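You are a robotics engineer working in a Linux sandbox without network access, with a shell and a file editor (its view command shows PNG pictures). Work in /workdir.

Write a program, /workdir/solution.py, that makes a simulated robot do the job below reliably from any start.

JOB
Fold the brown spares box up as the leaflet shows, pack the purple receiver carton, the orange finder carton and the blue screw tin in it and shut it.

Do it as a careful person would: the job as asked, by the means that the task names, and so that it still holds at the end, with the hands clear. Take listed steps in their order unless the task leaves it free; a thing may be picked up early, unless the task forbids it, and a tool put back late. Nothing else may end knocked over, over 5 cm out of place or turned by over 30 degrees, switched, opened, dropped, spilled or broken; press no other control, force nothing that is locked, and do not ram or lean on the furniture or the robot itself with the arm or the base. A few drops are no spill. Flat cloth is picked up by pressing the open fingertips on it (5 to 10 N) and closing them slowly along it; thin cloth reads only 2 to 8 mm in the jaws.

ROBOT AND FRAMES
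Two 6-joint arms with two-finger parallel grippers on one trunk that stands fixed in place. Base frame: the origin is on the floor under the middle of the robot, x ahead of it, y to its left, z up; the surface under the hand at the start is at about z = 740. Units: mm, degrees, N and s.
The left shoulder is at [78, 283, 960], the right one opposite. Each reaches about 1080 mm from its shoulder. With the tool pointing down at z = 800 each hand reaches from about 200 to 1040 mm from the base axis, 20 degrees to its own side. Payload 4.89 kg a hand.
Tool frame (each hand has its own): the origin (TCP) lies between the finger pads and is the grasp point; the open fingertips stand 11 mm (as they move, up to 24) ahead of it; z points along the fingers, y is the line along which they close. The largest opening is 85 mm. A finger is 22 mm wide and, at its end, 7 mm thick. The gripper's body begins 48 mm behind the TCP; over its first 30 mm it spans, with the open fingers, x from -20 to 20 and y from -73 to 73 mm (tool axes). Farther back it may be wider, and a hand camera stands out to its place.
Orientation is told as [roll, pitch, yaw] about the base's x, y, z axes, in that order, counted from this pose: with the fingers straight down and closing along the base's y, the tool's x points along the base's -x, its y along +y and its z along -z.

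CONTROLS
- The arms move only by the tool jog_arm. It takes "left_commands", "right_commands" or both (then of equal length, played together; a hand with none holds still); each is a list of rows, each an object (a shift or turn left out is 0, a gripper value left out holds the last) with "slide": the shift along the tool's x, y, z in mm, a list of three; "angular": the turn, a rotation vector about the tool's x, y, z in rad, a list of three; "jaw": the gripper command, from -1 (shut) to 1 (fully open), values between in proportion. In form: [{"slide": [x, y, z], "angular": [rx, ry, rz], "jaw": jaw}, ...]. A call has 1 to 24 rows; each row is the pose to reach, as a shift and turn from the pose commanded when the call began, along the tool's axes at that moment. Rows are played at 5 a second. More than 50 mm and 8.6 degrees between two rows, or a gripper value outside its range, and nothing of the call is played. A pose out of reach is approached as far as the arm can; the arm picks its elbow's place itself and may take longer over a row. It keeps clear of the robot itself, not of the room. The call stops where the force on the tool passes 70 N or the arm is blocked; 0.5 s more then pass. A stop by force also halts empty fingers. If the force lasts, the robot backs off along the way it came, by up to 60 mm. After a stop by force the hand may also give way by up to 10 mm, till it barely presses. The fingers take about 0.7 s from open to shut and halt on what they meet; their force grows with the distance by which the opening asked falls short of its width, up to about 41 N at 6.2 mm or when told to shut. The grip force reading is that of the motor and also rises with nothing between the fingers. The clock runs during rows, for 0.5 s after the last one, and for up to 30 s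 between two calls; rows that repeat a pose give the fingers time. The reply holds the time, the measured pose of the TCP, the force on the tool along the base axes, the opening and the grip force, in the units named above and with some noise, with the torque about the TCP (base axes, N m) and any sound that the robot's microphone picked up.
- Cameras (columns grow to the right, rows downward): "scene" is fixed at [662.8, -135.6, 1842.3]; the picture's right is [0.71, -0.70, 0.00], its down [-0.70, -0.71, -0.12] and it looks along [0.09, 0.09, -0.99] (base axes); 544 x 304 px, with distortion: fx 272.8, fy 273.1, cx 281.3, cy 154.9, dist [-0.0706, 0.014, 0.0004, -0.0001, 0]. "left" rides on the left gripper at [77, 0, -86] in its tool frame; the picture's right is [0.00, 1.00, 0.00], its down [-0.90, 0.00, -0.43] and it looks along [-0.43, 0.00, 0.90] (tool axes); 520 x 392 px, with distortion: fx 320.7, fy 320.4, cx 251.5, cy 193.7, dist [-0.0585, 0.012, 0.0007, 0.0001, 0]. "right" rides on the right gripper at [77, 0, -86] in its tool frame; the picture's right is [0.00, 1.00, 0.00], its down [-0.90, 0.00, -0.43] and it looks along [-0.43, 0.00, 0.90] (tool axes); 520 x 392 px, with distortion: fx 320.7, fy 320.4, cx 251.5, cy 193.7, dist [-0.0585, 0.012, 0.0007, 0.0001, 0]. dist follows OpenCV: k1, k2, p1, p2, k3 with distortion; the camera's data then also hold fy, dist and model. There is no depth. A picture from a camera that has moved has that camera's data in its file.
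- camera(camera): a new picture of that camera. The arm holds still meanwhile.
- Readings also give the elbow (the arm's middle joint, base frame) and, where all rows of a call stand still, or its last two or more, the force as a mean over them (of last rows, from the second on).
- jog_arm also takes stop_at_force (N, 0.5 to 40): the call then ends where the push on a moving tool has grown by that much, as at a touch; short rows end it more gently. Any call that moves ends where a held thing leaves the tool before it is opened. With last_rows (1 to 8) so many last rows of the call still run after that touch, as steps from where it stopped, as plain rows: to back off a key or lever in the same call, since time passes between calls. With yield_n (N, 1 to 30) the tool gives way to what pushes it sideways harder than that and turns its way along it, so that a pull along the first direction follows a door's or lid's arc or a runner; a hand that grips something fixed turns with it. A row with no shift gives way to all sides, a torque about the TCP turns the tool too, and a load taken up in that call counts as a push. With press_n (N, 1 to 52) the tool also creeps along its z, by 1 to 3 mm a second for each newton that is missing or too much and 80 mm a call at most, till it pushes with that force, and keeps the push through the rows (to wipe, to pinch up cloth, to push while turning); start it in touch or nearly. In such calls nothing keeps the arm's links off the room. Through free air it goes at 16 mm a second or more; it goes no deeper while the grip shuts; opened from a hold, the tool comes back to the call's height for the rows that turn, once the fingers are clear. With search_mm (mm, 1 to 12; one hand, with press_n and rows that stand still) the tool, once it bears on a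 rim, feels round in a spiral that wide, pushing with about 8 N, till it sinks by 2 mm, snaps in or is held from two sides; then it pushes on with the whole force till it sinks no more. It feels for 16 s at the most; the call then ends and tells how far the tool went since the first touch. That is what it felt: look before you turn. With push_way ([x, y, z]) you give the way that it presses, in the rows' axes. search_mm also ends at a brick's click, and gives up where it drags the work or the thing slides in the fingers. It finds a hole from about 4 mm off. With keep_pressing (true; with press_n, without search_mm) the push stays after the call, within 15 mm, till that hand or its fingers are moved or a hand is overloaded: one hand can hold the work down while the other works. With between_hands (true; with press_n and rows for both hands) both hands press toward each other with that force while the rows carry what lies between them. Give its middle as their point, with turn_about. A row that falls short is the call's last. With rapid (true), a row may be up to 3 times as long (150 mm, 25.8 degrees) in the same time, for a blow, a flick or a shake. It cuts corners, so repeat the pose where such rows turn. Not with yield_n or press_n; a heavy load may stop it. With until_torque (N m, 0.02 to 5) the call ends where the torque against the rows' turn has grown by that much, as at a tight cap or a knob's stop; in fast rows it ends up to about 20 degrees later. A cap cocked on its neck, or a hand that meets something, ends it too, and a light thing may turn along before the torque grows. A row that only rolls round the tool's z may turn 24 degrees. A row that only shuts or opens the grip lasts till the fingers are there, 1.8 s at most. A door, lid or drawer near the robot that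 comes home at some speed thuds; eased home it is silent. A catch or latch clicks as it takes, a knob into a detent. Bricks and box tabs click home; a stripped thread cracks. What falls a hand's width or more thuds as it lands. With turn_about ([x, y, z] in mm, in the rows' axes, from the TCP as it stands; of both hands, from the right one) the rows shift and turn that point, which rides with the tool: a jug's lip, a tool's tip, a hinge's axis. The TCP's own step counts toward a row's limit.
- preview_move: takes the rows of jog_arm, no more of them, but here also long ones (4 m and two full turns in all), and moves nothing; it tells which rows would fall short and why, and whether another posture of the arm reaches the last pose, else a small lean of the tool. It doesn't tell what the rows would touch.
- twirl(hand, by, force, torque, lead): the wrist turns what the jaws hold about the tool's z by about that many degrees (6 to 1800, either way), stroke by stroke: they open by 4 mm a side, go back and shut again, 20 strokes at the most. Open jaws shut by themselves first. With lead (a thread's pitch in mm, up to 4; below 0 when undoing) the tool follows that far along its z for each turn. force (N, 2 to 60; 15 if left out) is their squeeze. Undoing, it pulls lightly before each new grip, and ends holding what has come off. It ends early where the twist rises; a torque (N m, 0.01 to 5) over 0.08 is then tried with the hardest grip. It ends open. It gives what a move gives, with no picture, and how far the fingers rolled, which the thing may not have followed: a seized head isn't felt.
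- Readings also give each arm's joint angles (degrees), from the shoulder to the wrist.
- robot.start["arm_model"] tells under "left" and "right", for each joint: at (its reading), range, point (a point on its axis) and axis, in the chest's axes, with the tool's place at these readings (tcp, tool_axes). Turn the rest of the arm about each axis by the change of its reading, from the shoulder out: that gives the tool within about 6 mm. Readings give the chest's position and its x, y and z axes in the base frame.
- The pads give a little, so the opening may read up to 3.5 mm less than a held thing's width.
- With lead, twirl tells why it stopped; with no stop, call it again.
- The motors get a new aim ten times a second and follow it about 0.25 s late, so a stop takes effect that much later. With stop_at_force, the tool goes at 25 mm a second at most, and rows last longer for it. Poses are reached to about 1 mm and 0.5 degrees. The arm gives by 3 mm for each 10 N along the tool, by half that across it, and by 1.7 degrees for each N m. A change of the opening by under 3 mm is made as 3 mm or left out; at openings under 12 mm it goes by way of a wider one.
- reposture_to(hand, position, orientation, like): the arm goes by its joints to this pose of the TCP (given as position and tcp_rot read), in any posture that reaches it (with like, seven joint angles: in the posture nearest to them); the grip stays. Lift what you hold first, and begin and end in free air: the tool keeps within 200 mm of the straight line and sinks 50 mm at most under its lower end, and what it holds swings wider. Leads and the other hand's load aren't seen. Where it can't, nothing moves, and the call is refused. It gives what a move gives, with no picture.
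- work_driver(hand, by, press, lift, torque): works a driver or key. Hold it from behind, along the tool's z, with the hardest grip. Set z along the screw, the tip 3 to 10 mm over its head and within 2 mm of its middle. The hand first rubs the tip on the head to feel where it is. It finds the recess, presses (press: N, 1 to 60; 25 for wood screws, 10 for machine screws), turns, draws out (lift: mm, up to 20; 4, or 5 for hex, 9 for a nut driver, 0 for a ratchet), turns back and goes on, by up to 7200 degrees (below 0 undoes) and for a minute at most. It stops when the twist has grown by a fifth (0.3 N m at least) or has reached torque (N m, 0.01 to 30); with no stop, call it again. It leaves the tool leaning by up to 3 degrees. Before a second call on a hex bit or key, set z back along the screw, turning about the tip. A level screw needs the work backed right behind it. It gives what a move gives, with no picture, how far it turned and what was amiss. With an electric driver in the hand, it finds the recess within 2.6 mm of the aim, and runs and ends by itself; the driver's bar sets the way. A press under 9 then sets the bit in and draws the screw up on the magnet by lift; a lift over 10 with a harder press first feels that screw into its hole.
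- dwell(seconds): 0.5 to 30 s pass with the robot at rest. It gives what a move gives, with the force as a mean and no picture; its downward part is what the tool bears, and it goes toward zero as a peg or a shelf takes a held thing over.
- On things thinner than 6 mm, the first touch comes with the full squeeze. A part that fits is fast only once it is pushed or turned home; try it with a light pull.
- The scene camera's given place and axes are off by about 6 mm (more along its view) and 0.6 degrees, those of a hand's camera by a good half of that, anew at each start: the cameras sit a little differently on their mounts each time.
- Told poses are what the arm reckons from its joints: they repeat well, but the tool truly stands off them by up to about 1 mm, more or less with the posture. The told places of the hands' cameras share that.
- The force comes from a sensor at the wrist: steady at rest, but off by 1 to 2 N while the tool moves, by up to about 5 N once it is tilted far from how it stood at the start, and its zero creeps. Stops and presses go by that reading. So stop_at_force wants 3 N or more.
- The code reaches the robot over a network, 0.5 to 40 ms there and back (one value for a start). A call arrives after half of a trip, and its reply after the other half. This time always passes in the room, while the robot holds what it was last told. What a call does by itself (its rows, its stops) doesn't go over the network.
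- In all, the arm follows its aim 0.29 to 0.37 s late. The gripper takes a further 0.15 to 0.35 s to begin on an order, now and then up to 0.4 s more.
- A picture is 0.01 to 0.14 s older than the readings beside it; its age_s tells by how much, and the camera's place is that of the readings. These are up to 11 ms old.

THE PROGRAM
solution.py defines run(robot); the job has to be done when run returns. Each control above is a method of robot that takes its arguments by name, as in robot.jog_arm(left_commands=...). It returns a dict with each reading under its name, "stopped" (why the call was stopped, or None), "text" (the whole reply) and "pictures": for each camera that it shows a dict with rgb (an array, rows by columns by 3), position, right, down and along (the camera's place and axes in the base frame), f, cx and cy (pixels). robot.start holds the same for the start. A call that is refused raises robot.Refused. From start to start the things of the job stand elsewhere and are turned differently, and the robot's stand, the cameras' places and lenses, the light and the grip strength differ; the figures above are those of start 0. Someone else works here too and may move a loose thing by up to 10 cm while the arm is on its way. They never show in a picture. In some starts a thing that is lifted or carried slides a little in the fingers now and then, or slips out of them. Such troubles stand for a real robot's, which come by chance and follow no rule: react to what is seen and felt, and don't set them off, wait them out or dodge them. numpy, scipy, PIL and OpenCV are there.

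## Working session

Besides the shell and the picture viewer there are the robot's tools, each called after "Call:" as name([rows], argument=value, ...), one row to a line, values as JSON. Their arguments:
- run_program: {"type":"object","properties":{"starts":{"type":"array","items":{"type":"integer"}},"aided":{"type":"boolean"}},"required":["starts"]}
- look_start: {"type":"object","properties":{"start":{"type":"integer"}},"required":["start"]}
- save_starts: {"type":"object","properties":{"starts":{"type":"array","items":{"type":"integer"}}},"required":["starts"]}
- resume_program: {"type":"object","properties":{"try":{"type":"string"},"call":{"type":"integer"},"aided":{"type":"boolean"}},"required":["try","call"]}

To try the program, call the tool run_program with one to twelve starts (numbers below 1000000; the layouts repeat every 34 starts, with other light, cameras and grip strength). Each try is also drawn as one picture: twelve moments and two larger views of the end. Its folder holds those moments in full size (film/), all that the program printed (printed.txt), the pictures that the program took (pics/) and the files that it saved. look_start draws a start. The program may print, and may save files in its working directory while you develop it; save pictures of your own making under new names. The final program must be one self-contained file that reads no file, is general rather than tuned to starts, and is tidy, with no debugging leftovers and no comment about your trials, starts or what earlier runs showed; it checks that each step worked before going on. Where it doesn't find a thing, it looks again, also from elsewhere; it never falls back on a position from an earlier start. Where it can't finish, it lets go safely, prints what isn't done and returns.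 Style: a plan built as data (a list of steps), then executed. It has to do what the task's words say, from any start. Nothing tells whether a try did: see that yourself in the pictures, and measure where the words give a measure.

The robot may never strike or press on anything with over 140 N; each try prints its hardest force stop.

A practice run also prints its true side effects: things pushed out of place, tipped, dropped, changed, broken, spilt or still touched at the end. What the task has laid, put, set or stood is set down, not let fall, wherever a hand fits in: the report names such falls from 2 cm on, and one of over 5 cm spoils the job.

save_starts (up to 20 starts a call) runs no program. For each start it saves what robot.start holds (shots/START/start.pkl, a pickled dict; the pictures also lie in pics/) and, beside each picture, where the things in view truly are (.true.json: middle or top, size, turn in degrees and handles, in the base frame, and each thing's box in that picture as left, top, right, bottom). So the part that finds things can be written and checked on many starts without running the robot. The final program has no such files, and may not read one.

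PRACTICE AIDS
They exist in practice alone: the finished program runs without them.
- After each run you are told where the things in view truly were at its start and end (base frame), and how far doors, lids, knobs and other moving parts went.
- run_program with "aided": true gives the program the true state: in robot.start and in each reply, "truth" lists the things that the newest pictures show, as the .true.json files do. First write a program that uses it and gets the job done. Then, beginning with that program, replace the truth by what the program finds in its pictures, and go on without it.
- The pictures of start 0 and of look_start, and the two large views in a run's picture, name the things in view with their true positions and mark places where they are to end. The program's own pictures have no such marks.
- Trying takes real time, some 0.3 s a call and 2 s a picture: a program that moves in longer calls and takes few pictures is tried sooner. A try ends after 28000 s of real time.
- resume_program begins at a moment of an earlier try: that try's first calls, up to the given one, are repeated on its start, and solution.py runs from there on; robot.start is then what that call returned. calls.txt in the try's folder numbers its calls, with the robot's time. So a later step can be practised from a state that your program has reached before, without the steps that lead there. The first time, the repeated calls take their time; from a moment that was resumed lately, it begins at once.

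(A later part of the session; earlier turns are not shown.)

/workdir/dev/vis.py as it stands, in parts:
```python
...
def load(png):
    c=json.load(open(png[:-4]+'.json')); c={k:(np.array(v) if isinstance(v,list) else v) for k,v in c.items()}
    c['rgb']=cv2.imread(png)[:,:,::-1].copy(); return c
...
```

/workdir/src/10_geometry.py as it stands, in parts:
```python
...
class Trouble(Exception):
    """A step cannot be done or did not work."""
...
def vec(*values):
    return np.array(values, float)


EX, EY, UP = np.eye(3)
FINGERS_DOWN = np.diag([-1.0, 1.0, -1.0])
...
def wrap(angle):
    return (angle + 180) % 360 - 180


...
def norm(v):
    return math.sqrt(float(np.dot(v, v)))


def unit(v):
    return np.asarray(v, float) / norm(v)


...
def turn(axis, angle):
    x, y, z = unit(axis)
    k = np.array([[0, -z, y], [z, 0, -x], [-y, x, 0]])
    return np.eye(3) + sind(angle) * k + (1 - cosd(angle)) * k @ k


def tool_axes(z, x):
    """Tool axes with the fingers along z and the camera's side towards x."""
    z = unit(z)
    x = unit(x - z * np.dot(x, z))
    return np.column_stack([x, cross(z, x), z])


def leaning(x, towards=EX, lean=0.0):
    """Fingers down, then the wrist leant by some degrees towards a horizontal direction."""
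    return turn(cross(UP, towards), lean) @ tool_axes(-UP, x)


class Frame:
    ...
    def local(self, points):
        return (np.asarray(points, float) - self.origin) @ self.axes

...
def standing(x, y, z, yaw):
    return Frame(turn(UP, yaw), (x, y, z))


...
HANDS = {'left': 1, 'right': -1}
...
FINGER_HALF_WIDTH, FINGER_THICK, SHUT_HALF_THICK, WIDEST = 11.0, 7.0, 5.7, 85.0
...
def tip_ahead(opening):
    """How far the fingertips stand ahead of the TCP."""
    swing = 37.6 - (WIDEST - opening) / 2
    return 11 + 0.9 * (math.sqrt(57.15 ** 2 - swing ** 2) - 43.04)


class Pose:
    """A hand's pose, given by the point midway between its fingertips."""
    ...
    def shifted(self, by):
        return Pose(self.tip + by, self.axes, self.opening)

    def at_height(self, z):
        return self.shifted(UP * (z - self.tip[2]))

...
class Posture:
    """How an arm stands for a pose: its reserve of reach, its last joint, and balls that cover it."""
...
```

```bash
cd /workdir; cat dev/base.py; cat dev/vis.py; cat dev/mont.py; cat showtrue.py; cat solution.py | tail -60
```

```text
import math, time, warnings
import numpy as np
import cv2
from scipy.spatial.transform import Rotation as Rot
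np.set_printoptions(precision=1, suppress=True, linewidth=200)
R0 = np.diag([-1.0, 1.0, -1.0])
def rpy(r, p, y):
    return Rot.from_euler('xyz', [r, p, y], degrees=True).as_matrix() @ R0
def unit(v):
    v = np.asarray(v, float); return v / np.linalg.norm(v)
def rot(axis, deg): return Rot.from_rotvec(unit(axis) * math.radians(deg)).as_matrix()
def frame(z, x):
    z = unit(z); x = unit(np.asarray(x, float) - z * np.dot(x, z))
    return np.column_stack([x, np.cross(z, x), z])
def V(*a): return np.array(a, float)
def sind(a): return math.sin(math.radians(a))
def cosd(a): return math.cos(math.radians(a))
UP = V(0, 0, 1)
class Rig:
    def __init__(s, robot):
        s.robot = robot; s.last = robot.start; s.cmd = {}; s.truth = {}
        for h in ('left', 'right'): s.sync(h)
        s.note(robot.start)
    def note(s, r):
        for t in r.get('truth', []): s.truth[t['name'].replace('brown spares box', '').strip() or 'box'] = dict(t, time=s.last['time'])
    def cam(s, c):
        r = s.robot.camera(camera=c); s.note(r); return r['pictures'][c]
    def pose(s, h):
        return np.array(s.last[h + '_position'], float), rpy(*s.last[h + '_tcp_rot'])
    def force(s, h):
        return np.array(s.last.get(h + '_mean force', s.last.get(h + '_wrist_force')), float)
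    def sync(s, h): s.cmd[h] = s.pose(h)
    def path(s, h, way, jaw=None, step=40, ang=7, **kw):
        P = []; p0, Ra = s.cmd[h]
        for p, R in way:
            p = np.array(p, float); rv = Rot.from_matrix(Ra.T @ R).as_rotvec()
            n = max(1, int(math.ceil(max(np.linalg.norm(p - p0) / step, np.degrees(np.linalg.norm(rv)) / ang))))
            P += [(p0 + (p - p0) * k / n, Ra @ Rot.from_rotvec(rv * k / n).as_matrix()) for k in range(1, n + 1)]
            p0, Ra = p, R
        for i in range(0, len(P), 24):
            q0, Q0 = s.cmd[h]; rows = []
            for q, Q in P[i:i + 24]:
                row = {'slide': (Q0.T @ (q - q0)).tolist(), 'angular': Rot.from_matrix(Q0.T @ Q).as_rotvec().tolist()}
                if jaw is not None: row['jaw'] = jaw
                rows.append(row)
            s.last = s.robot.jog_arm(**{h + '_commands': rows}, **kw); s.note(s.last)
            s.cmd[h] = P[i:i + 24][-1]
            odd = [l for l in s.last['text'].split('\n') if not l.startswith(('time', 'left_', 'right_', 'chest', 'left joints', 'right joints'))]
            if odd: print('   !', [l[:110] for l in odd])
            if s.last['stopped'] or 'out of reach' in s.last['text']:
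                s.sync(h); break
        return s.last
    def go(s, h, p, R=None, **kw):
        return s.path(h, [(p, s.cmd[h][1] if R is None else R)], **kw)
    def box(s):
        b = s.truth['box']; T = s.truth
        a = math.radians(b['yaw'])
        s.o = V(b['centre'][0], b['centre'][1], 740); s.B = rot(UP, b['yaw'])
    def W(s, *p): return s.o + s.B @ V(*p)
    def L(s, p): return s.B.T @ (np.array(p) - s.o)
    def angles(s):
        return ' '.join(''.join(w[0] for w in n.split()) + ('g' if 'wing' in n else '') + '=%.0f' % t['now'] for n, t in sorted(s.truth.items()) if 'now' in t and abs(t['now']) > 0.6 and t['time'] == s.last['time'])
    def log(s, tag, h):
        b = s.truth['box']; p, R = s.pose(h)
        print(tag, 'tip', s.L(p + 24 * R[:, 2]), 'F', s.B.T @ s.force(h), 'box', s.L(b['centre'])[:2], s.angles())
import json, numpy as np, cv2
def load(png):
    c=json.load(open(png[:-4]+'.json')); c={k:(np.array(v) if isinstance(v,list) else v) for k,v in c.items()}
    c['rgb']=cv2.imread(png)[:,:,::-1].copy(); return c
def project(c,P):
    d=np.asarray(P,float)-c['position']; z=d@c['along']; x=d@c['right']/z; y=d@c['down']/z
    k1,k2,p1,p2,k3=c['dist']; r=x*x+y*y; g=1+r*(k1+r*(k2+r*k3))
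    return np.stack([c['f']*(x*g+2*p1*x*y+p2*(r+2*x*x))+c['cx'], c['fy']*(y*g+p1*(r+2*y*y)+2*p2*x*y)+c['cy']],-1)
def ortho(c,o,ex,ey,xs,ys):
    X,Y=np.meshgrid(xs,ys); P=np.array(o)+X[...,None]*np.array(ex)+Y[...,None]*np.array(ey)
    uv=project(c,P).astype(np.float32)
    return cv2.remap(c['rgb'],uv[...,0],uv[...,1],cv2.INTER_CUBIC)
import sys
from PIL import Image, ImageDraw
import os
out=sys.argv[1]; cols=int(sys.argv[2]); sc=float(sys.argv[3]); fs=sys.argv[4:]
ims=[Image.open(f).convert('RGB') for f in fs]
ims=[i.resize((int(i.width*sc),int(i.height*sc)),Image.LANCZOS) for i in ims]
w=max(i.width for i in ims);h=max(i.height for i in ims)
W=Image.new('RGB',(w*cols,h*((len(ims)+cols-1)//cols)))
for k,(i,f) in enumerate(zip(ims,fs)):
    ImageDraw.Draw(i).text((3,3),os.path.basename(f),fill=(255,0,255)); W.paste(i,((k%cols)*w,(k//cols)*h))
W.save(out)
import json,sys,glob
s=sys.argv[1]
seen={}
for f in sorted(glob.glob(f'shots/{s}/pics/*.true.json')):
    for t in json.load(open(f))['things']:
        seen.setdefault(t['name'],t)
for n,t in sorted(seen.items()):
    t=dict(t);t.pop('box',None);t.pop('name');print(n,t)
        s.note(robot.start)
    def note(s, r):
        for t in r.get('truth', []): s.truth[t['name'].replace('brown spares box', '').strip() or 'box'] = dict(t, time=s.last['time'])
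    def cam(s, c):
        r = s.robot.camera(camera=c); s.note(r); return r['pictures'][c]
    def pose(s, h):
        return np.array(s.last[h + '_position'], float), rpy(*s.last[h + '_tcp_rot'])
    def force(s, h):
        return np.array(s.last.get(h + '_mean force', s.last.get(h + '_wrist_force')), float)
    def sync(s, h): s.cmd[h] = s.pose(h)
    def path(s, h, way, jaw=None, step=40, ang=7, **kw):
        P = []; p0, Ra = s.cmd[h]
        for p, R in way:
            p = np.array(p, float); rv = Rot.from_matrix(Ra.T @ R).as_rotvec()
            n = max(1, int(math.ceil(max(np.linalg.norm(p - p0) / step, np.degrees(np.linalg.norm(rv)) / ang))))
            P += [(p0 + (p - p0) * k / n, Ra @ Rot.from_rotvec(rv * k / n).as_matrix()) for k in range(1, n + 1)]
            p0, Ra = p, R
        for i in range(0, len(P), 24):
            q0, Q0 = s.cmd[h]; rows = []
            for q, Q in P[i:i + 24]:
                row = {'slide': (Q0.T @ (q - q0)).tolist(), 'angular': Rot.from_matrix(Q0.T @ Q).as_rotvec().tolist()}
                if jaw is not None: row['jaw'] = jaw
                rows.append(row)
            s.last = s.robot.jog_arm(**{h + '_commands': rows}, **kw); s.note(s.last)
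            s.cmd[h] = P[i:i + 24][-1]
            odd = [l for l in s.last['text'].split('\n') if not l.startswith(('time', 'left_', 'right_', 'chest', 'left joints', 'right joints'))]
            if odd: print('   !', [l[:110] for l in odd])
            if s.last['stopped'] or 'out of reach' in s.last['text']:
                s.sync(h); break
        return s.last
    def go(s, h, p, R=None, **kw):
        return s.path(h, [(p, s.cmd[h][1] if R is None else R)], **kw)
    def box(s):
        b = s.truth['box']; T = s.truth
        a = math.radians(b['yaw'])
        s.o = V(b['centre'][0], b['centre'][1], 740); s.B = rot(UP, b['yaw'])
    def W(s, *p): return s.o + s.B @ V(*p)
    def L(s, p): return s.B.T @ (np.array(p) - s.o)
    def angles(s):
        return ' '.join(''.join(w[0] for w in n.split()) + ('g' if 'wing' in n else '') + '=%.0f' % t['now'] for n, t in sorted(s.truth.items()) if 'now' in t and abs(t['now']) > 0.6 and t['time'] == s.last['time'])
    def log(s, tag, h):
        b = s.truth['box']; p, R = s.pose(h)
        print(tag, 'tip', s.L(p + 24 * R[:, 2]), 'F', s.B.T @ s.force(h), 'box', s.L(b['centre'])[:2], s.angles())
def run(robot):
    g = Rig(robot)
    g.o=V(779,56,740); g.B=B=rot(UP,178); W=g.W
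    tip=lambda p,R: (p-24*R[:,2],R)
    Rr=B@frame([0,0,-1],[1,0,0])
    g.cmd['right']=tip(W(80,0,16),Rr)
    for k in (1,5,24):
        g.last=robot.dwell(seconds=k); g.note(g.last); g.log('wait','right')
    for xx in (145,80,145,80,145,80,145):
        g.path('right',[tip(W(xx,0,16),Rr)]*3,step=10); g.log('x%d'%xx,'right')
    for xx in (130,120,110,100,90,145):
        g.path('right',[tip(W(xx,0,36),Rr)]*3,step=10); g.log('x%d'%xx,'right')
    g.last=robot.dwell(seconds=30); g.note(g.last); g.log('wait','right')
    # push it back open
    g.go('right',*tip(W(145,0,70),Rr)); g.go('right',*tip(W(70,0,70),Rr)); g.go('right',*tip(W(70,0,30),Rr))
    for xx,z in ((95,30),(105,25),(80,40),(110,15),(80,40),(115,6),(80,40)):
        g.path('right',[tip(W(xx,0,z),Rr)]*3,step=10); g.log('open%d'%xx,'right')
```

View /workdir/start0/pics/000_scene.png

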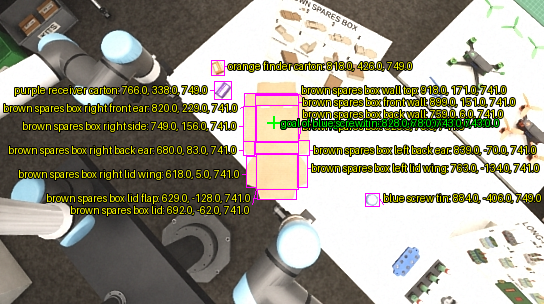

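```bash
cd /workdir; ls pics; ls runs/015_start19 runs/015_start19/film runs/015_start19/pics; python showtrue.py 19; cat runs/015_start19/printed.txt | head -50
```

```text
runs/015_start19:
calls.txt
film
film.png
pics
printed.txt
solution.py

runs/015_start19/film:
00_0s.png
01_4s.png
02_15s.png
03_20s.png
04_26s.png
05_32s.png
06_46s.png
07_52s.png
08_58s.png
09_66s.png
10_81s.png
11_81s.png

runs/015_start19/pics:
000_left.json
000_left.png
000_right.json
000_right.png
000_scene.json
000_scene.png
003_scene.json
003_scene.png
047_right.json
047_right.png
blue screw tin {'centre': [878.0, -311.0, 749.0], 'size': [48.0, 48.0, 18.0], 'yaw': 46.0, 'tilt': 0, 'foot_top_z': [740.0, 758.0]}
brown spares box {'centre': [778.0, 56.0, 741.0], 'size': [173.0, 153.0, 3.0], 'yaw': 178.0, 'tilt': 0, 'foot_top_z': [740.0, 743.0]}
brown spares box back wall {'centre': [775.0, -45.0, 741.0], 'moves': 'turns', 'axis': [-1.0, 0.03, 0.0], 'pivot': [776.0, -21.0, 741.0], 'now': -0.0, 'shut_open': [90.0, 0.0]}
brown spares box inner wall {'centre': [783.0, 211.0, 741.0], 'handles': [[784.0, 227.0, 741.0]], 'moves': 'turns', 'axis': [1.0, -0.03, 0.0], 'pivot': [782.0, 187.0, 741.0], 'now': 0.0, 'shut_open': [90.0, 0.0]}
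brown spares box inside {'top': [778.0, 54.0, 743.0], 'size': [146.0, 116.0], 'yaw': 178.0}
brown spares box left lid wing {'centre': [872.0, -147.0, 741.0], 'handles': [[885.0, -158.0, 741.0]], 'moves': 'turns', 'axis': [-0.03, -1.0, 0.0], 'pivot': [854.0, -143.0, 741.0], 'now': 0.0, 'shut_open': [90.0, 0.0]}
brown spares box lid {'centre': [772.0, -140.0, 741.0], 'moves': 'turns', 'axis': [-1.0, 0.03, 0.0], 'pivot': [774.0, -69.0, 741.0], 'now': 0.0, 'shut_open': [90.0, 0.0]}
brown spares box lid flap {'centre': [769.0, -231.0, 741.0], 'handles': [[769.0, -244.0, 741.0]], 'moves': 'turns', 'axis': [-1.0, 0.03, 0.0], 'pivot': [770.0, -212.0, 741.0], 'now': 0.0, 'shut_open': [90.0, 0.0]}
brown spares box right back ear {'centre': [665.0, -41.0, 741.0], 'handles': [[668.0, -61.0, 741.0]], 'moves': 'turns', 'axis': [-1.0, 0.03, 0.0], 'pivot': [665.0, -14.0, 741.0], 'now': 0.0, 'shut_open': [90.0, 0.0]}
brown spares box right front ear {'centre': [671.0, 162.0, 741.0], 'handles': [[676.0, 184.0, 741.0]], 'moves': 'turns', 'axis': [1.0, -0.03, 0.0], 'pivot': [669.0, 133.0, 741.0], 'now': -0.0, 'shut_open': [90.0, 0.0]}
brown spares box right lid wing {'centre': [672.0, -140.0, 741.0], 'handles': [[657.0, -151.0, 741.0]], 'moves': 'turns', 'axis': [0.03, 1.0, 0.0], 'pivot': [690.0, -138.0, 741.0], 'now': 0.0, 'shut_open': [90.0, 0.0]}
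brown spares box right side {'centre': [668.0, 59.0, 741.0], 'moves': 'turns', 'axis': [0.03, 1.0, 0.0], 'pivot': [692.0, 59.0, 741.0], 'now': 0.0, 'shut_open': [90.0, 0.0]}
orange finder carton {'centre': [685.0, 304.0, 749.0], 'size': [50.0, 36.0, 19.0], 'yaw': 140.0, 'tilt': 0, 'foot_top_z': [740.0, 759.0]}
purple receiver carton {'centre': [867.0, 408.0, 749.0], 'size': [62.0, 42.0, 18.0], 'yaw': 27.0, 'tilt': 0, 'foot_top_z': [740.0, 758.0]}
a0 tip [142.4   0.4  -0.4] F [16.9  3.1  3.9] box [-3.  -0.1] 
a5 tip [142.    0.7   1.6] F [15.   3.5 -0.4] box [-3.  -0.1] rs=2
a10 tip [141.6   0.6   5.3] F [14.3  3.3 -0.8] box [-4.  -0.1] rs=7
a15 tip [141.    0.6   8.5] F [14.   3.3 -1.1] box [-4.  -0.1] rs=11
a20 tip [140.    0.6  11.8] F [13.7  3.  -1.4] box [-4.  -0.1] rs=15
a25 tip [138.9   0.6  16.1] F [13.7  2.7 -0.1] box [-4.  -0.1] rs=20
a30 tip [137.1   0.9  20.7] F [14.5  1.8  1.6] box [-4.  -0.1] rs=26
a35 tip [134.8   0.5  25. ] F [13.   3.8  2.6] box [-4.  -0.1] rs=32
a40 tip [132.2   0.4  28.8] F [12.1  3.6  3.3] box [-4.  -0.1] rs=37
a45 tip [129.6   0.4  31.9] F [10.8  2.7  4.2] box [-4.  -0.1] rs=42
a50 tip [127.    0.2  34.9] F [9.9 2.7 4.2] box [-4.  -0.1] rs=46
a60 tip [120.2  -0.3  40.4] F [6.3 0.9 3.7] box [-4.  -0.1] rs=55
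off tip [159.9   0.6  19.9] F [-0.4 -0.1  0.3] box [-4.  -0.1] rs=25
x110 tip [111.2  -0.1  16.8] F [5.  0.3 2.2] box [-8.  -1.3] rs=65
x100 tip [100.8  -0.1  15.8] F [ 3.8 -0.1  1.3] box [-8.  -1.3] rs=78
x145 tip [144.9   0.3  15.6] F [-0.2  0.3  0.3] box [-8.  -1.3] rs=38
x90 tip [91.6 -0.6 15.8] F [4.5 0.  0.7] box [-8.  -1.3] rs=90
x145 tip [145.6  -0.5  15.5] F [-0.2  0.2  0.1] box [-8.  -1.3] rs=45
x80 tip [84.4 -0.9 15.2] F [ 9.4 -0.6  0.7] box [-8.  -1.3] rs=117
x145 tip [145.4   0.2  15.7] F [-0.2  0.   0.2] box [-8.  -1.3] rs=59
x70 tip [74.  -1.2 17.5] F [12.1  0.1  4.3] box [-8.  -1.3] rbe=-5 rfe=-5 rs=137
x145 tip [145.5  -0.3  15.6] F [-0.1 -0.   0.4] box [-8.  -1.3] rbe=-1 rfe=-1 rs=71
x60 tip [66.2 -2.1 18.9] F [21.2  0.6 10.2] box [-8.  -1.3] rbe=-22 rfe=-22 rs=145
x145 tip [145.4  -0.4  15.6] F [-0.   0.   0.4] box [-8.  -1.3] rbe=-8 rfe=-8 rs=78
wait tip [145.4  -0.4  15.6] F [-0.1  0.2  0.4] box [-8.  -1.3] rbe=-8 rfe=-8 rs=78
wait tip [145.4  -0.4  15.6] F [-0.1  0.2  0.4] box [-8.  -1.3] rbe=-8 rfe=-8 rs=78
```

```bash
cd /workdir; ls runs/003_start3/pics runs/004_start3/pics runs/005_start29/pics runs/004_start3 runs/005_start29; ls /tmp/*.png 2>/dev/null | head -40
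```

```text
runs/003_start3/pics:
000_left.json
000_left.png
000_right.json
000_right.png
000_scene.json
000_scene.png

runs/004_start3:
calls.txt
film
film.png
pics
printed.txt
solution.py

runs/004_start3/pics:
000_left.json
000_left.png
000_right.json
000_right.png
000_scene.json
000_scene.png
003_left.json
003_left.png
006_left.json
006_left.png
008_left.json
008_left.png
010_left.json
010_left.png
012_left.json
012_left.png
014_left.json
014_left.png
017_left.json
017_left.png
019_left.json
019_left.png
021_left.json
021_left.png
025_left.json
025_left.png
027_left.json
027_left.png
029_left.json
029_left.png
031_left.json
031_left.png

runs/005_start29:
calls.txt
film
film.png
pics
printed.txt
solution.py

runs/005_start29/pics:
000_left.json
000_left.png
000_right.json
000_right.png
000_scene.json
000_scene.png
006_right.json
006_right.png
009_right.json
009_right.png
011_right.json
011_right.png
013_right.json
013_right.png
015_right.json
015_right.png
017_right.json
017_right.png
020_right.json
020_right.png
022_right.json
022_right.png
/tmp/all0.png
/tmp/all1.png
/tmp/all2.png
/tmp/left.png
/tmp/m.png
/tmp/m2.png
/tmp/right.png
/tmp/scene.png
```

```bash
cd /workdir; python dev/mont.py /tmp/m.png 4 0.9 runs/004_start3/pics/0{03,06,08,10,12,14,17,19,21,25,27,29}_left.png
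```

```text
(no output)
```

View /tmp/m.png

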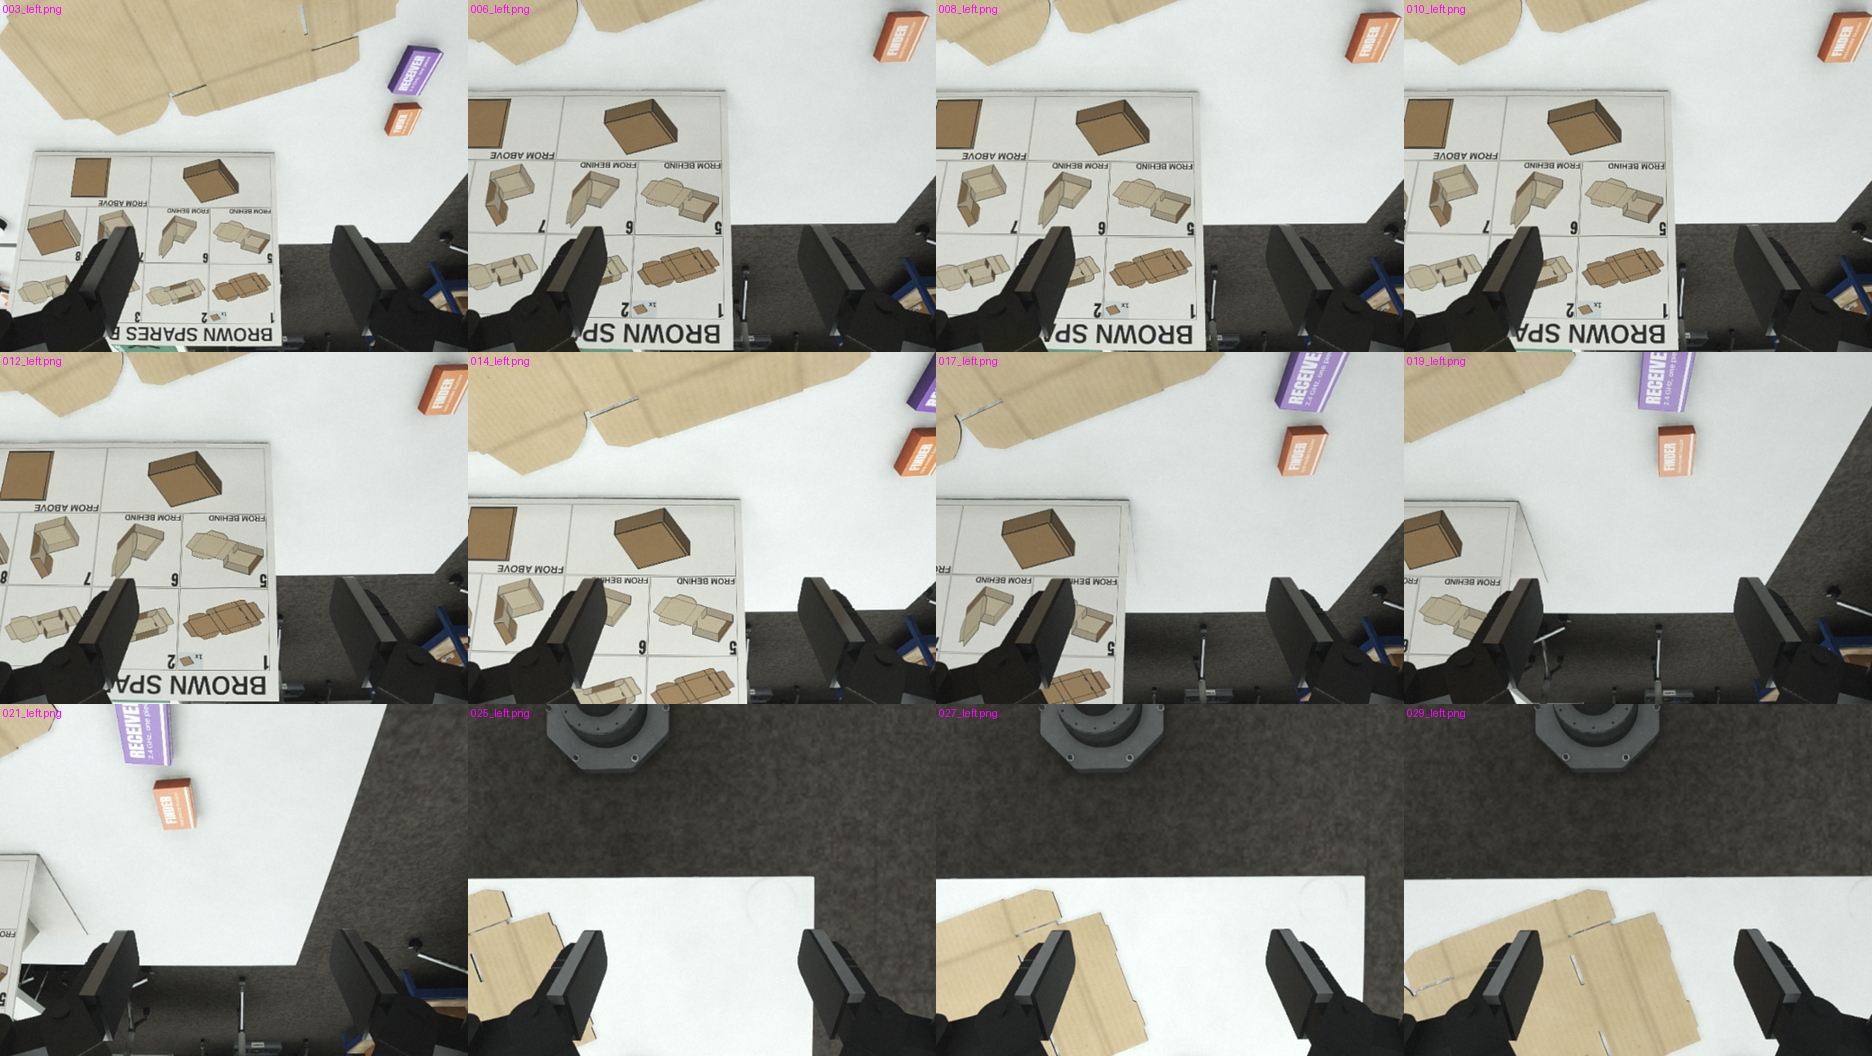

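```bash
cd /workdir; python - <<'E'
import json,glob,pickle,numpy as np
for s in range(34):
    seen={}
    for f in sorted(glob.glob(f'shots/{s}/pics/*.true.json')):
        for t in json.load(open(f))['things']: seen.setdefault(t['name'],t)
    b=seen.get('brown spares box')
    st=pickle.load(open(f'shots/{s}/start.pkl','rb'))
    f=lambda n:(tuple(int(v) for v in seen[n]['centre'][:2]) if n in seen else None)
    print(s, b and (f('brown spares box'),int(b['yaw']),b['foot_top_z'][0]), 'P',f('purple receiver carton'),'O',f('orange finder carton'),'T',f('blue screw tin'), np.round(st['left_position']).astype(int), np.round(st['right_position']).astype(int))
print(st.keys()); print(st['arm_model']['left'].keys() if isinstance(st['arm_model']['left'],dict) else st['arm_model']['left'])
print(st['arm_model']['left'])
print(st['pictures']['left'].keys())
E
```

```text
0 ((829, 79), 136, 740.0) P (766, 338) O (818, 426) T (884, -406) [617 358 990] [ 616 -221 1070]
1 ((782, 115), 171, 740.0) P (712, 402) O (806, 437) T (969, -304) [666 402 983] [ 595  -85 1047]
2 ((595, -55), -85, 740.0) P (444, 137) O (291, -46) T (1015, -173) [ 614  222 1075] [ 649 -263  975]
3 ((786, 7), -161, 740.0) P (869, 251) O (948, 268) T (888, -392) [ 643  271 1061] [ 667 -209 1046]
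4 ((795, 51), 158, 740.0) P (889, 270) O (907, 373) T (761, -433) [ 614  374 1041] [ 585 -145  987]
5 ((767, 51), 127, 740.0) P (423, 151) O (433, 35) T (994, -7) [ 534  334 1063] [ 531 -179  997]
6 ((716, 19), -77, 740.0) P (394, 57) O (261, 107) T (969, -75) [ 638  369 1078] [ 604 -180  992]
7 ((814, 160), 161, 740.0) P (788, 508) O (740, 395) T (669, -276) [ 521  462 1061] [ 627 -160  983]
8 ((829, 34), 6, 740.0) P (1037, 354) O (744, 450) T (780, -303) [548 394 995] [ 617 -181  999]
9 ((808, 69), -164, 740.0) P (817, 420) O (944, 259) T (804, -285) [ 551  279 1008] [ 543 -140  984]
10 ((643, 32), -62, 740.0) P (302, 101) O (408, 173) T (948, -60) [ 604  383 1049] [ 622 -176 1011]
11 ((631, -30), -76, 740.0) P (371, -120) O (534, 141) T (1028, -142) [ 615  197 1079] [ 630 -384 1041]
12 ((817, -22), 149, 740.0) P (797, 373) O (908, 232) T (885, -377) [ 581  292 1068] [ 683 -277  981]
13 ((798, 60), 158, 740.0) P (756, 360) O (675, 239) T (850, -348) [ 624  291 1077] [ 698 -278 1026]
14 ((750, 70), 92, 740.0) P (391, 210) O (299, 95) T (998, 15) [678 356 992] [ 696 -193  973]
15 ((825, 254), -167, 740.0) P (774, 500) O (1021, 427) T (774, -284) [600 534 982] [ 556  -71 1053]
16 ((816, 126), 177, 740.0) P (744, 405) O (1020, 417) T (804, -245) [ 545  388 1079] [ 549 -115  984]
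17 ((567, -7), -96, 740.0) P (360, -171) O (396, 151) T (962, -152) [ 598  177 1033] [ 570 -298 1013]
18 ((785, 82), 179, 740.0) P (797, 373) O (700, 332) T (704, -360) [ 671  368 1056] [ 659 -155  977]
19 ((778, 56), 178, 740.0) P (867, 408) O (685, 304) T (878, -311) [ 596  416 1080] [ 587 -117 1078]
20 ((756, 31), 22, 740.0) P (781, 460) O (843, 315) T (922, -281) [ 509  236 1059] [ 615 -112  999]
21 ((584, 44), -111, 740.0) P (349, 50) O (349, 232) T (982, -77) [ 693  296 1043] [ 542 -141 1032]
22 ((769, 36), -161, 740.0) P (686, 339) O (767, 327) T (829, -393) [560 365 984] [ 533 -173 1009]
23 ((782, -72), 177, 740.0) P (744, 363) O (888, 357) T (683, -418) [ 645  264 1072] [ 523 -201 1006]
24 ((786, -93), 8, 740.0) P (746, 313) O (882, 268) T (763, -359) [ 699  322 1037] [ 570 -291 1061]
25 ((829, 86), 177, 740.0) P (820, 429) O (816, 324) T (661, -170) [493 358 981] [ 555  -80 1038]
26 ((799, 124), 175, 740.0) P (683, 383) O (651, 295) T (862, -360) [ 675  370 1080] [ 548 -113 1068]
27 ((794, 98), -165, 740.0) P (751, 519) O (828, 352) T (707, -159) [573 449 974] [ 620 -161 1011]
28 ((620, -1), -83, 740.0) P (435, 187) O (449, -153) T (981, -128) [ 525  198 1064] [ 632 -330 1039]
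29 ((633, -54), -124, 740.0) P (419, 75) O (469, -193) T (1020, -167) [ 539  154 1014] [ 573 -374 1001]
30 ((736, 30), 117, 740.0) P (341, 132) O (286, -68) T (951, 54) [ 585  338 1077] [ 527 -193 1036]
31 ((825, -47), 172, 740.0) P (771, 343) O (936, 183) T (779, -397) [ 713  310 1016] [ 586 -238 1034]
32 ((784, 19), 8, 740.0) P (745, 382) O (650, 400) T (775, -238) [ 567  389 1013] [ 623 -196 1011]
33 ((622, -78), -120, 740.0) P (367, 28) O (278, 25) T (960, -123) [ 524  200 1035] [ 576 -343 1018]
dict_keys(['stopped', 'text', 'time', 'left_position', 'left_tcp_rot', 'left_wrist_force', 'left_wrist_torque', 'left_opening', 'left_grasp_force', 'left_joint angles', 'left_elbow', 'right_position', 'right_tcp_rot', 'right_wrist_force', 'right_wrist_torque', 'right_opening', 'right_grasp_force', 'right_joint angles', 'right_elbow', 'chest position', 'chest axes', 'pictures', 'arm_model'])
dict_keys(['at', 'range', 'point', 'axis', 'slides', 'tcp', 'tool_axes'])
{'at': [10.27, 2.55, 0.0, 103.42, 105.97, 90.03, 10.47], 'range': [[-170.0, 170.0], [-95.0, 112.0], [0.0, 0.0], [2.0, 164.0], [-66.0, 273.0], [-170.0, 170.0], [-175.0, 175.0]], 'point': [[60.0, 420.0, 0.0], [35.4, 284.2, 0.0], [35.4, 284.2, 0.0], [77.4, 409.7, 424.6], [448.2, 342.5, 316.7], [425.6, 217.6, 316.7], [523.9, 199.8, 216.7]], 'axis': [[0.0, 0.0, -1.0], [0.1783, 0.984, 0.0], [0.0, 0.0, 0.0], [0.1783, 0.984, 0.0], [-0.1783, -0.984, 0.0], [0.984, -0.1783, -0.0001], [0.0, -0.0005, 1.0]], 'slides': [False, False, False, False, False, False, False], 'tcp': [523.9, 199.9, 74.6], 'tool_axes': [[-1.0, -0.0035, 0.0], [-0.0035, 1.0, 0.0005], [0.0, 0.0005, -1.0]]}
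dict_keys(['position', 'right', 'down', 'along', 'f', 'cx', 'cy', 'fy', 'dist', 'model', 'age_s', 'rgb'])
```

```bash
cd /workdir; cat > src/20_motion.py <<'E'


# ---------------------------------------------------------------- moving

ROW_MM, ROW_DEGREES, ROWS_A_CALL = 45.0, 8.0, 24


def in_steps(start, goals, step=ROW_MM):
    """Poses along straight lines through the goals, no farther apart than a row may be."""
    poses = []
    for goal in goals:
        twist = Rotation.from_matrix(start.axes.T @ goal.axes).as_rotvec()
        count = max(1, math.ceil(norm(goal.tip - start.tip) / step), math.ceil(norm(goal.tcp - start.tcp) / ROW_MM),
                    math.ceil(math.degrees(norm(twist)) / ROW_DEGREES))
        for k in np.arange(1, count + 1) / count:
            poses.append(Pose(start.tip + (goal.tip - start.tip) * k,
                              start.axes @ Rotation.from_rotvec(twist * k).as_matrix(),
                              start.opening + (goal.opening - start.opening) * k))
        start = goal
    return poses


class Arms:
    """Plays poses on the robot and keeps the latest readings."""

    def __init__(self, robot):
        self.robot, self.reply = robot, robot.start
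        model, chest = robot.start['arm_model'], vec(*robot.start['chest position'])
        self.shoulder = {hand: chest + model[hand]['point'][0] for hand in HANDS}
        self.aim = {hand: self.measured(hand) for hand in HANDS}
        self.laden = {hand: False for hand in HANDS}

    def measured(self, hand):
        axes = Rotation.from_euler('xyz', self.reply[hand + '_tcp_rot'], degrees=True).as_matrix() @ FINGERS_DOWN
        opening = min(WIDEST, max(0.0, self.reply[hand + '_opening']))
        return Pose(self.reply[hand + '_position'] + axes[:, 2] * tip_ahead(opening), axes, opening)

    def force(self, hand):
        return vec(*self.reply.get(hand + '_mean force', self.reply.get(hand + '_wrist_force')))

    def posture(self, hand, pose=None):
        return Posture(self.shoulder[hand], pose or self.aim[hand])

    def play(self, hand, poses, **options):
        """Plays the poses, one a row. Returns False if the hand was stopped on the way."""
        for first in range(0, len(poses), ROWS_A_CALL):
            start, rows = self.aim[hand], []
            for pose in poses[first:first + ROWS_A_CALL]:
                row = {'slide': (start.axes.T @ (pose.tcp - start.tcp)).tolist(),
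                       'angular': Rotation.from_matrix(start.axes.T @ pose.axes).as_rotvec().tolist()}
                if not self.laden[hand]:
                    row['jaw'] = min(1.0, 2 * pose.opening / WIDEST - 1)
                rows.append(row)
            self.reply = self.robot.jog_arm(**{hand + '_commands': rows}, **options)
            self.aim[hand] = pose
            if self.reply['stopped'] or 'out of reach' in self.reply['text']:
                self.resume_from_readings(hand)
                return False
        return True

    def resume_from_readings(self, hand):
        now, opening = self.measured(hand), self.aim[hand].opening
        self.aim[hand] = Pose(now.tcp + now.axes[:, 2] * tip_ahead(opening), now.axes, opening)

    def glide(self, hand, *goals, step=ROW_MM):
        if not self.play(hand, in_steps(self.aim[hand], goals, step)):
            raise Trouble(f'the {hand} hand was stopped on its way ({self.reply["stopped"] or "out of reach"})')

    def touch(self, hand, goal, force=4.0, step=4.0):
        """Moves towards the goal until the hand meets something; tells whether it did."""
        return not self.play(hand, in_steps(self.aim[hand], [goal], step), stop_at_force=force)

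    def press(self, hand, force, goals=(), step=ROW_MM, keep=False):
        """Presses straight down, standing still or sliding through the goals."""
        here = self.aim[hand]
        poses = in_steps(here, goals, step) if goals else [here] * 8
        options = {'keep_pressing': True} if keep else {}
        return self.play(hand, poses, press_n=force, push_way=(here.axes.T @ -UP).tolist(), **options)

    def lift_off(self, hand, by):
        """Ends a press by rising, and takes up the hand's pose anew."""
        self.glide(hand, self.aim[hand].shifted(UP * by), step=15)
        self.resume_from_readings(hand)

    def wait(self, seconds):
        self.reply = self.robot.dwell(seconds=seconds)

    def swing(self, hand, start, goal):
        """Poses along a straight line that keep the last joint between its start and its goal."""
        spins = [self.posture(hand, pose).spin for pose in (start, goal)]
        tilt = math.degrees(norm(goal.axes[:, 2] - start.axes[:, 2]))
        count = max(1, math.ceil(norm(goal.tip - start.tip) / (ROW_MM - 3)),
                    math.ceil(math.hypot(spins[1] - spins[0], tilt) / (ROW_DEGREES - 1)))
        poses, x = [], start.axes[:, 0]
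        for k in np.arange(1, count + 1) / count:
            z = unit(start.axes[:, 2] * (1 - k) + goal.axes[:, 2] * k)
            pose = Pose(start.tip * (1 - k) + goal.tip * k, tool_axes(z, x), start.opening * (1 - k) + goal.opening * k)
            pose.axes = turn(z, spins[0] * (1 - k) + spins[1] * k - self.posture(hand, pose).spin) @ pose.axes
            poses.append(pose)
            x = pose.axes[:, 0]
        return poses
E
cat > /tmp/t.py <<'E'
exec(open('/workdir/src/10_geometry.py').read()+open('/workdir/src/20_motion.py').read())
import pickle
class R: start=pickle.load(open('/workdir/shots/19/start.pkl','rb'))
a=Arms(R)
g=Pose(vec(700,0,800),leaning(EY,EX,30))
print(a.posture('left').spin,a.posture('left',g).spin)
p=a.swing('left',a.aim['left'],g)
print([round(a.posture('left',q).spin) for q in p], np.abs(p[-1].axes-g.axes).max())
print(len(in_steps(a.aim['left'],p)),len(p))
E
python /tmp/t.py
```

```text
-14.006662335962002 -72.71788490043366
[-2, 26, 87, -147, 108, -98, -146, 123, -55, -48, -29, 12, 99] 1.9906299216092984
126 13
```

```bash
cd /workdir; sed -i 's/pose.axes = turn(z, spins\[0\]/pose.axes = turn(-z, spins[0]/' src/20_motion.py; python /tmp/t.py
cat > dev/aid.py <<'E'


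# ---- development only
np.set_printoptions(precision=1, suppress=True, linewidth=200)
SHORT = {'front wall': 'front', 'wall top': 'top', 'inner wall': 'inner', 'back wall': 'back', 'lid flap': 'flap',
         'right lid wing': 'right wing', 'left lid wing': 'left wing', '': 'box'}
class Spy:
    def __init__(s, robot):
        s._r = robot; s.truth = {}; s.t = 0; s.start = robot.start; s.note(robot.start); s.calls = 0
    def note(s, r):
        s.t = r.get('time', s.t)
        for t in r.get('truth', []):
            n = t['name'].replace('brown spares box', '').strip()
            s.truth[SHORT.get(n, n)] = dict(t, time=s.t)
        odd = [l for l in r.get('text', '').split('\n') if l and not l.startswith(('time', 'left_', 'right_', 'chest', 'left joints', 'right joints'))]
        if odd and 'time' in r and r is not s.start: print('   !', [l[:130] for l in odd if 'pics/' not in l][:3])
    def __getattr__(s, name):
        f = getattr(s._r, name)
        if not callable(f) or isinstance(f, type): return f
        def call(**kw):
            r = f(**kw); s.calls += 1; s.note(r); return r
        return call
    def frame(s):
        b = s.truth['box']; return standing(b['centre'][0], b['centre'][1], 740, b['yaw'])
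    def folds(s):
        return {n: t['now'] for n, t in s.truth.items() if 'now' in t and n in PANELS}
    def angles(s):
        return ' '.join((''.join(w[0] for w in n.split()) if ' ' in n else n) + '=%.0f' % a for n, a in sorted(s.folds().items()) if abs(a) > 0.6)
def log(arms, frame, tag, hand):
    s = arms.robot; b = s.frame()
    print('%s [%d,%.0fs]' % (tag, s.calls, s.t), 'tip', frame.local(arms.measured(hand).tip), 'F', arms.force(hand) @ frame.axes,
          'box', frame.local(b.origin)[:2], '%.0f' % wrap(b.yaw - frame.yaw), s.angles(), 'tilt%d' % s.truth['box']['tilt'] if s.truth['box']['tilt'] else '')
E
cat > dev/mk.sh <<'E'
#!/bin/bash
# usage: dev/mk.sh experiment.py
cd /workdir; cat src/*.py dev/aid.py "$@" > solution.py; python -m py_compile solution.py && wc -l solution.py
E
chmod +x dev/mk.sh
cat > dev/e1.py <<'E'
def run(robot):
    robot = Spy(robot); a = Arms(robot)
    def go(h, p): a.glide(h, *a.swing(h, a.aim[h], p))
    go('right', Pose(vec(450, -430, 1000), leaning(-EX)))
    robot.camera(camera='scene'); F = robot.frame()
    p = Pose(F(vec(0, 0, 20)), leaning(-EX), 85)
    go('left', p.at_height(900)); a.glide('left', p)
    a.touch('left', p.at_height(735)); log(a, F, 'touch', 'left')
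    a.press('left', 12); log(a, F, 'press', 'left')
    h = a.aim['left']
    a.press('left', 12, [h.shifted(vec(-40, -20, 0))], step=8); log(a, F, 'slide', 'left')
    h = a.aim['left']
    a.press('left', 12, [Pose(h.tip, turn(UP, -20) @ h.axes, 85)]*1, step=8); log(a, F, 'turn', 'left')
    h = a.aim['left']
    a.press('left', 12, [Pose(h.tip, turn(UP, k) @ h.axes, 85) for k in range(3, 23, 3)], step=8); log(a, F, 'turn back', 'left')
    h = a.aim['left']
    a.press('left', 12, [h.shifted(vec(-30, -20, 0))], step=8); log(a, F, 'slide', 'left')
    a.lift_off('left', 60); log(a, F, 'off', 'left')
    print(robot.truth['box'])
E
dev/mk.sh dev/e1.py
```

```text
-14.006662335962002 -72.71788490043366
[-19, -23, -28, -32, -37, -41, -46, -50, -55, -59, -64, -68, -73] 1.6259012327278673e-16
16 13
421 solution.py
```

Call:
run_program(starts=[19], aided=true)

```text
start 19: the program crashed; ended at 20 s after 11 calls; force stops 0; side effects: none; picture: runs/017_start19/film.png
truly, at the start (base frame, mm): brown spares box middle [778.0, 56.0, 741.0], turned 178.0 degrees; purple receiver carton middle [867.0, 408.0, 749.0], turned 27.0 degrees; brown spares box inside top [778.0, 54.0, 743.0], turned 178.0 degrees; orange finder carton middle [685.0, 304.0, 749.0], turned 140.0 degrees; blue screw tin middle [878.0, -311.0, 749.0], turned 46.0 degrees; brown spares box right lid wing middle [672.0, -140.0, 741.0], turned to 0.0 degrees (shut 90.0, open 0.0); brown spares box right back ear middle [665.0, -41.0, 741.0], turned to 0.0 degrees (shut 90.0, open 0.0); brown spares box lid middle [772.0, -140.0, 741.0], turned to 0.0 degrees (shut 90.0, open 0.0); brown spares box right side middle [668.0, 59.0, 741.0], turned to 0.0 degrees (shut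 90.0, open 0.0); brown spares box back wall middle [775.0, -45.0, 741.0], turned to -0.0 degrees (shut 90.0, open 0.0); brown spares box lid flap middle [769.0, -231.0, 741.0], turned to 0.0 degrees (shut 90.0, open 0.0); brown spares box right front ear middle [671.0, 162.0, 741.0], turned to -0.0 degrees (shut 90.0, open 0.0); brown spares box inner wall middle [783.0, 211.0, 741.0], turned to 0.0 degrees (shut 90.0, open 0.0); brown spares box left lid wing middle [872.0, -147.0, 741.0], turned to 0.0 degrees (shut 90.0, open 0.0)
truly, at the end (base frame, mm): brown spares box middle [713.0, 23.0, 742.0], turned 180.0 degrees; purple receiver carton middle [867.0, 408.0, 749.0], turned 27.0 degrees; brown spares box inside top [713.0, 22.0, 743.0], turned 180.0 degrees; orange finder carton middle [685.0, 304.0, 749.0], turned 140.0 degrees; blue screw tin middle [878.0, -311.0, 749.0], turned 46.0 degrees; brown spares box back wall middle [713.0, -77.0, 742.0], turned to -0.0 degrees (shut 90.0, open 0.0); brown spares box right side middle [602.0, 23.0, 742.0], turned to 0.0 degrees (shut 90.0, open 0.0); brown spares box front wall middle [713.0, 124.0, 742.0], turned to 0.0 degrees (shut 90.0, open 0.0); brown spares box left side middle [823.0, 23.0, 742.0], turned to 0.0 degrees (shut 90.0, open 0.0); brown spares box wall top middle [713.0, 151.0, 742.0], turned to -0.0 degrees (shut 90.0, open 0.0); brown spares box right back ear middle [602.0, -77.0, 742.0], turned to 0.0 degrees (shut 90.0, open 0.0); brown spares box left back ear middle [823.0, -77.0, 742.0], turned to 0.0 degrees (shut 90.0, open 0.0); brown spares box right front ear middle [602.0, 126.0, 742.0], turned to 0.0 degrees (shut 90.0, open 0.0); brown spares box left front ear middle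 [823.0, 126.0, 742.0], turned to 0.0 degrees (shut 90.0, open 0.0); brown spares box inner wall middle [713.0, 178.0, 742.0], turned to -0.0 degrees (shut 90.0, open 0.0); brown spares box lid middle [712.0, -173.0, 741.0], turned to 0.0 degrees (shut 90.0, open 0.0)
truly, parts that move: brown spares box right lid wing turns from 90 (shut) to 0 (open) degrees: 0 at the start, 0 to 0 on the way, 0 at the end; brown spares box right back ear turns from 90 (shut) to 0 (open) degrees: 0 at the start, 0 to 0 on the way, 0 at the end; brown spares box lid turns from 90 (shut) to 0 (open) degrees: 0 at the start, 0 to 0 on the way, 0 at the end; brown spares box right side turns from 90 (shut) to 0 (open) degrees: 0 at the start, 0 to 0 on the way, 0 at the end; brown spares box back wall turns from 90 (shut) to 0 (open) degrees: -0 at the start, -0 to -0 on the way, -0 at the end; brown spares box lid flap turns from 90 (shut) to 0 (open) degrees: 0 at the start, 0 to 0 on the way, 0 at the end; brown spares box right front ear turns from 90 (shut) to 0 (open) degrees: -0 at the start, -0 to -0 on the way, 0 at the end; brown spares box inner wall turns from 90 (shut) to 0 (open) degrees: 0 at the start, 0 to 0 on the way, -0 at the end
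   ! ["stopped in row 7 (left hand): the force on the tool changed by as much as was asked; the commanded pose now lies on the row's line"]
touch [5,10s] tip [-0.  -0.   2.8] F [ 0.3 -0.1  2. ] box [0. 0.] 0  
press [6,13s] tip [-0.2  0.1  2.5] F [ 2.9 -1.1 10.8] box [0. 0.] 0  
slide [7,14s] tip [37.4 20.4  2.2] F [-3.3 -2.2  9.8] box [35.4 17.2] 1  
turn [8,16s] tip [38.5 22.1  1.3] F [-0.6 -0.1  9.4] box [35.4 17.2] 1  
turn back [9,18s] tip [38.1 21.5  0.6] F [ 0.6 -1.9 11.9] box [35.4 17.2] 1  
slide [10,19s] tip [66.7 42.1  0.4] F [-3.1 -3.  10.1] box [62.8 35.2] 2  
   ! ['stopped in row 3 (left hand): the held thing left the tool; the commanded pose is now the measured one']
Traceback (most recent call last):
  File "solution.py", line 420, in run
    a.lift_off('left', 60); log(a, F, 'off', 'left')
    ~~~~~~~~~~^^^^^^^^^^^^
  File "solution.py", line 351, in lift_off
    self.glide(hand, self.aim[hand].shifted(UP * by), step=15)
    ~~~~~~~~~~^^^^^^^^^^^^^^^^^^^^^^^^^^^^^^^^^^^^^^^^^^^^^^^^
  File "solution.py", line 336, in glide
    raise Trouble(f'the {hand} hand was stopped on its way ({self.reply["stopped"] or "out of reach"})')
<run_path>.Trouble: the left hand was stopped on its way (stopped in row 3 (left hand): the held thing left the tool; the commanded pose is now the measured one)
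```

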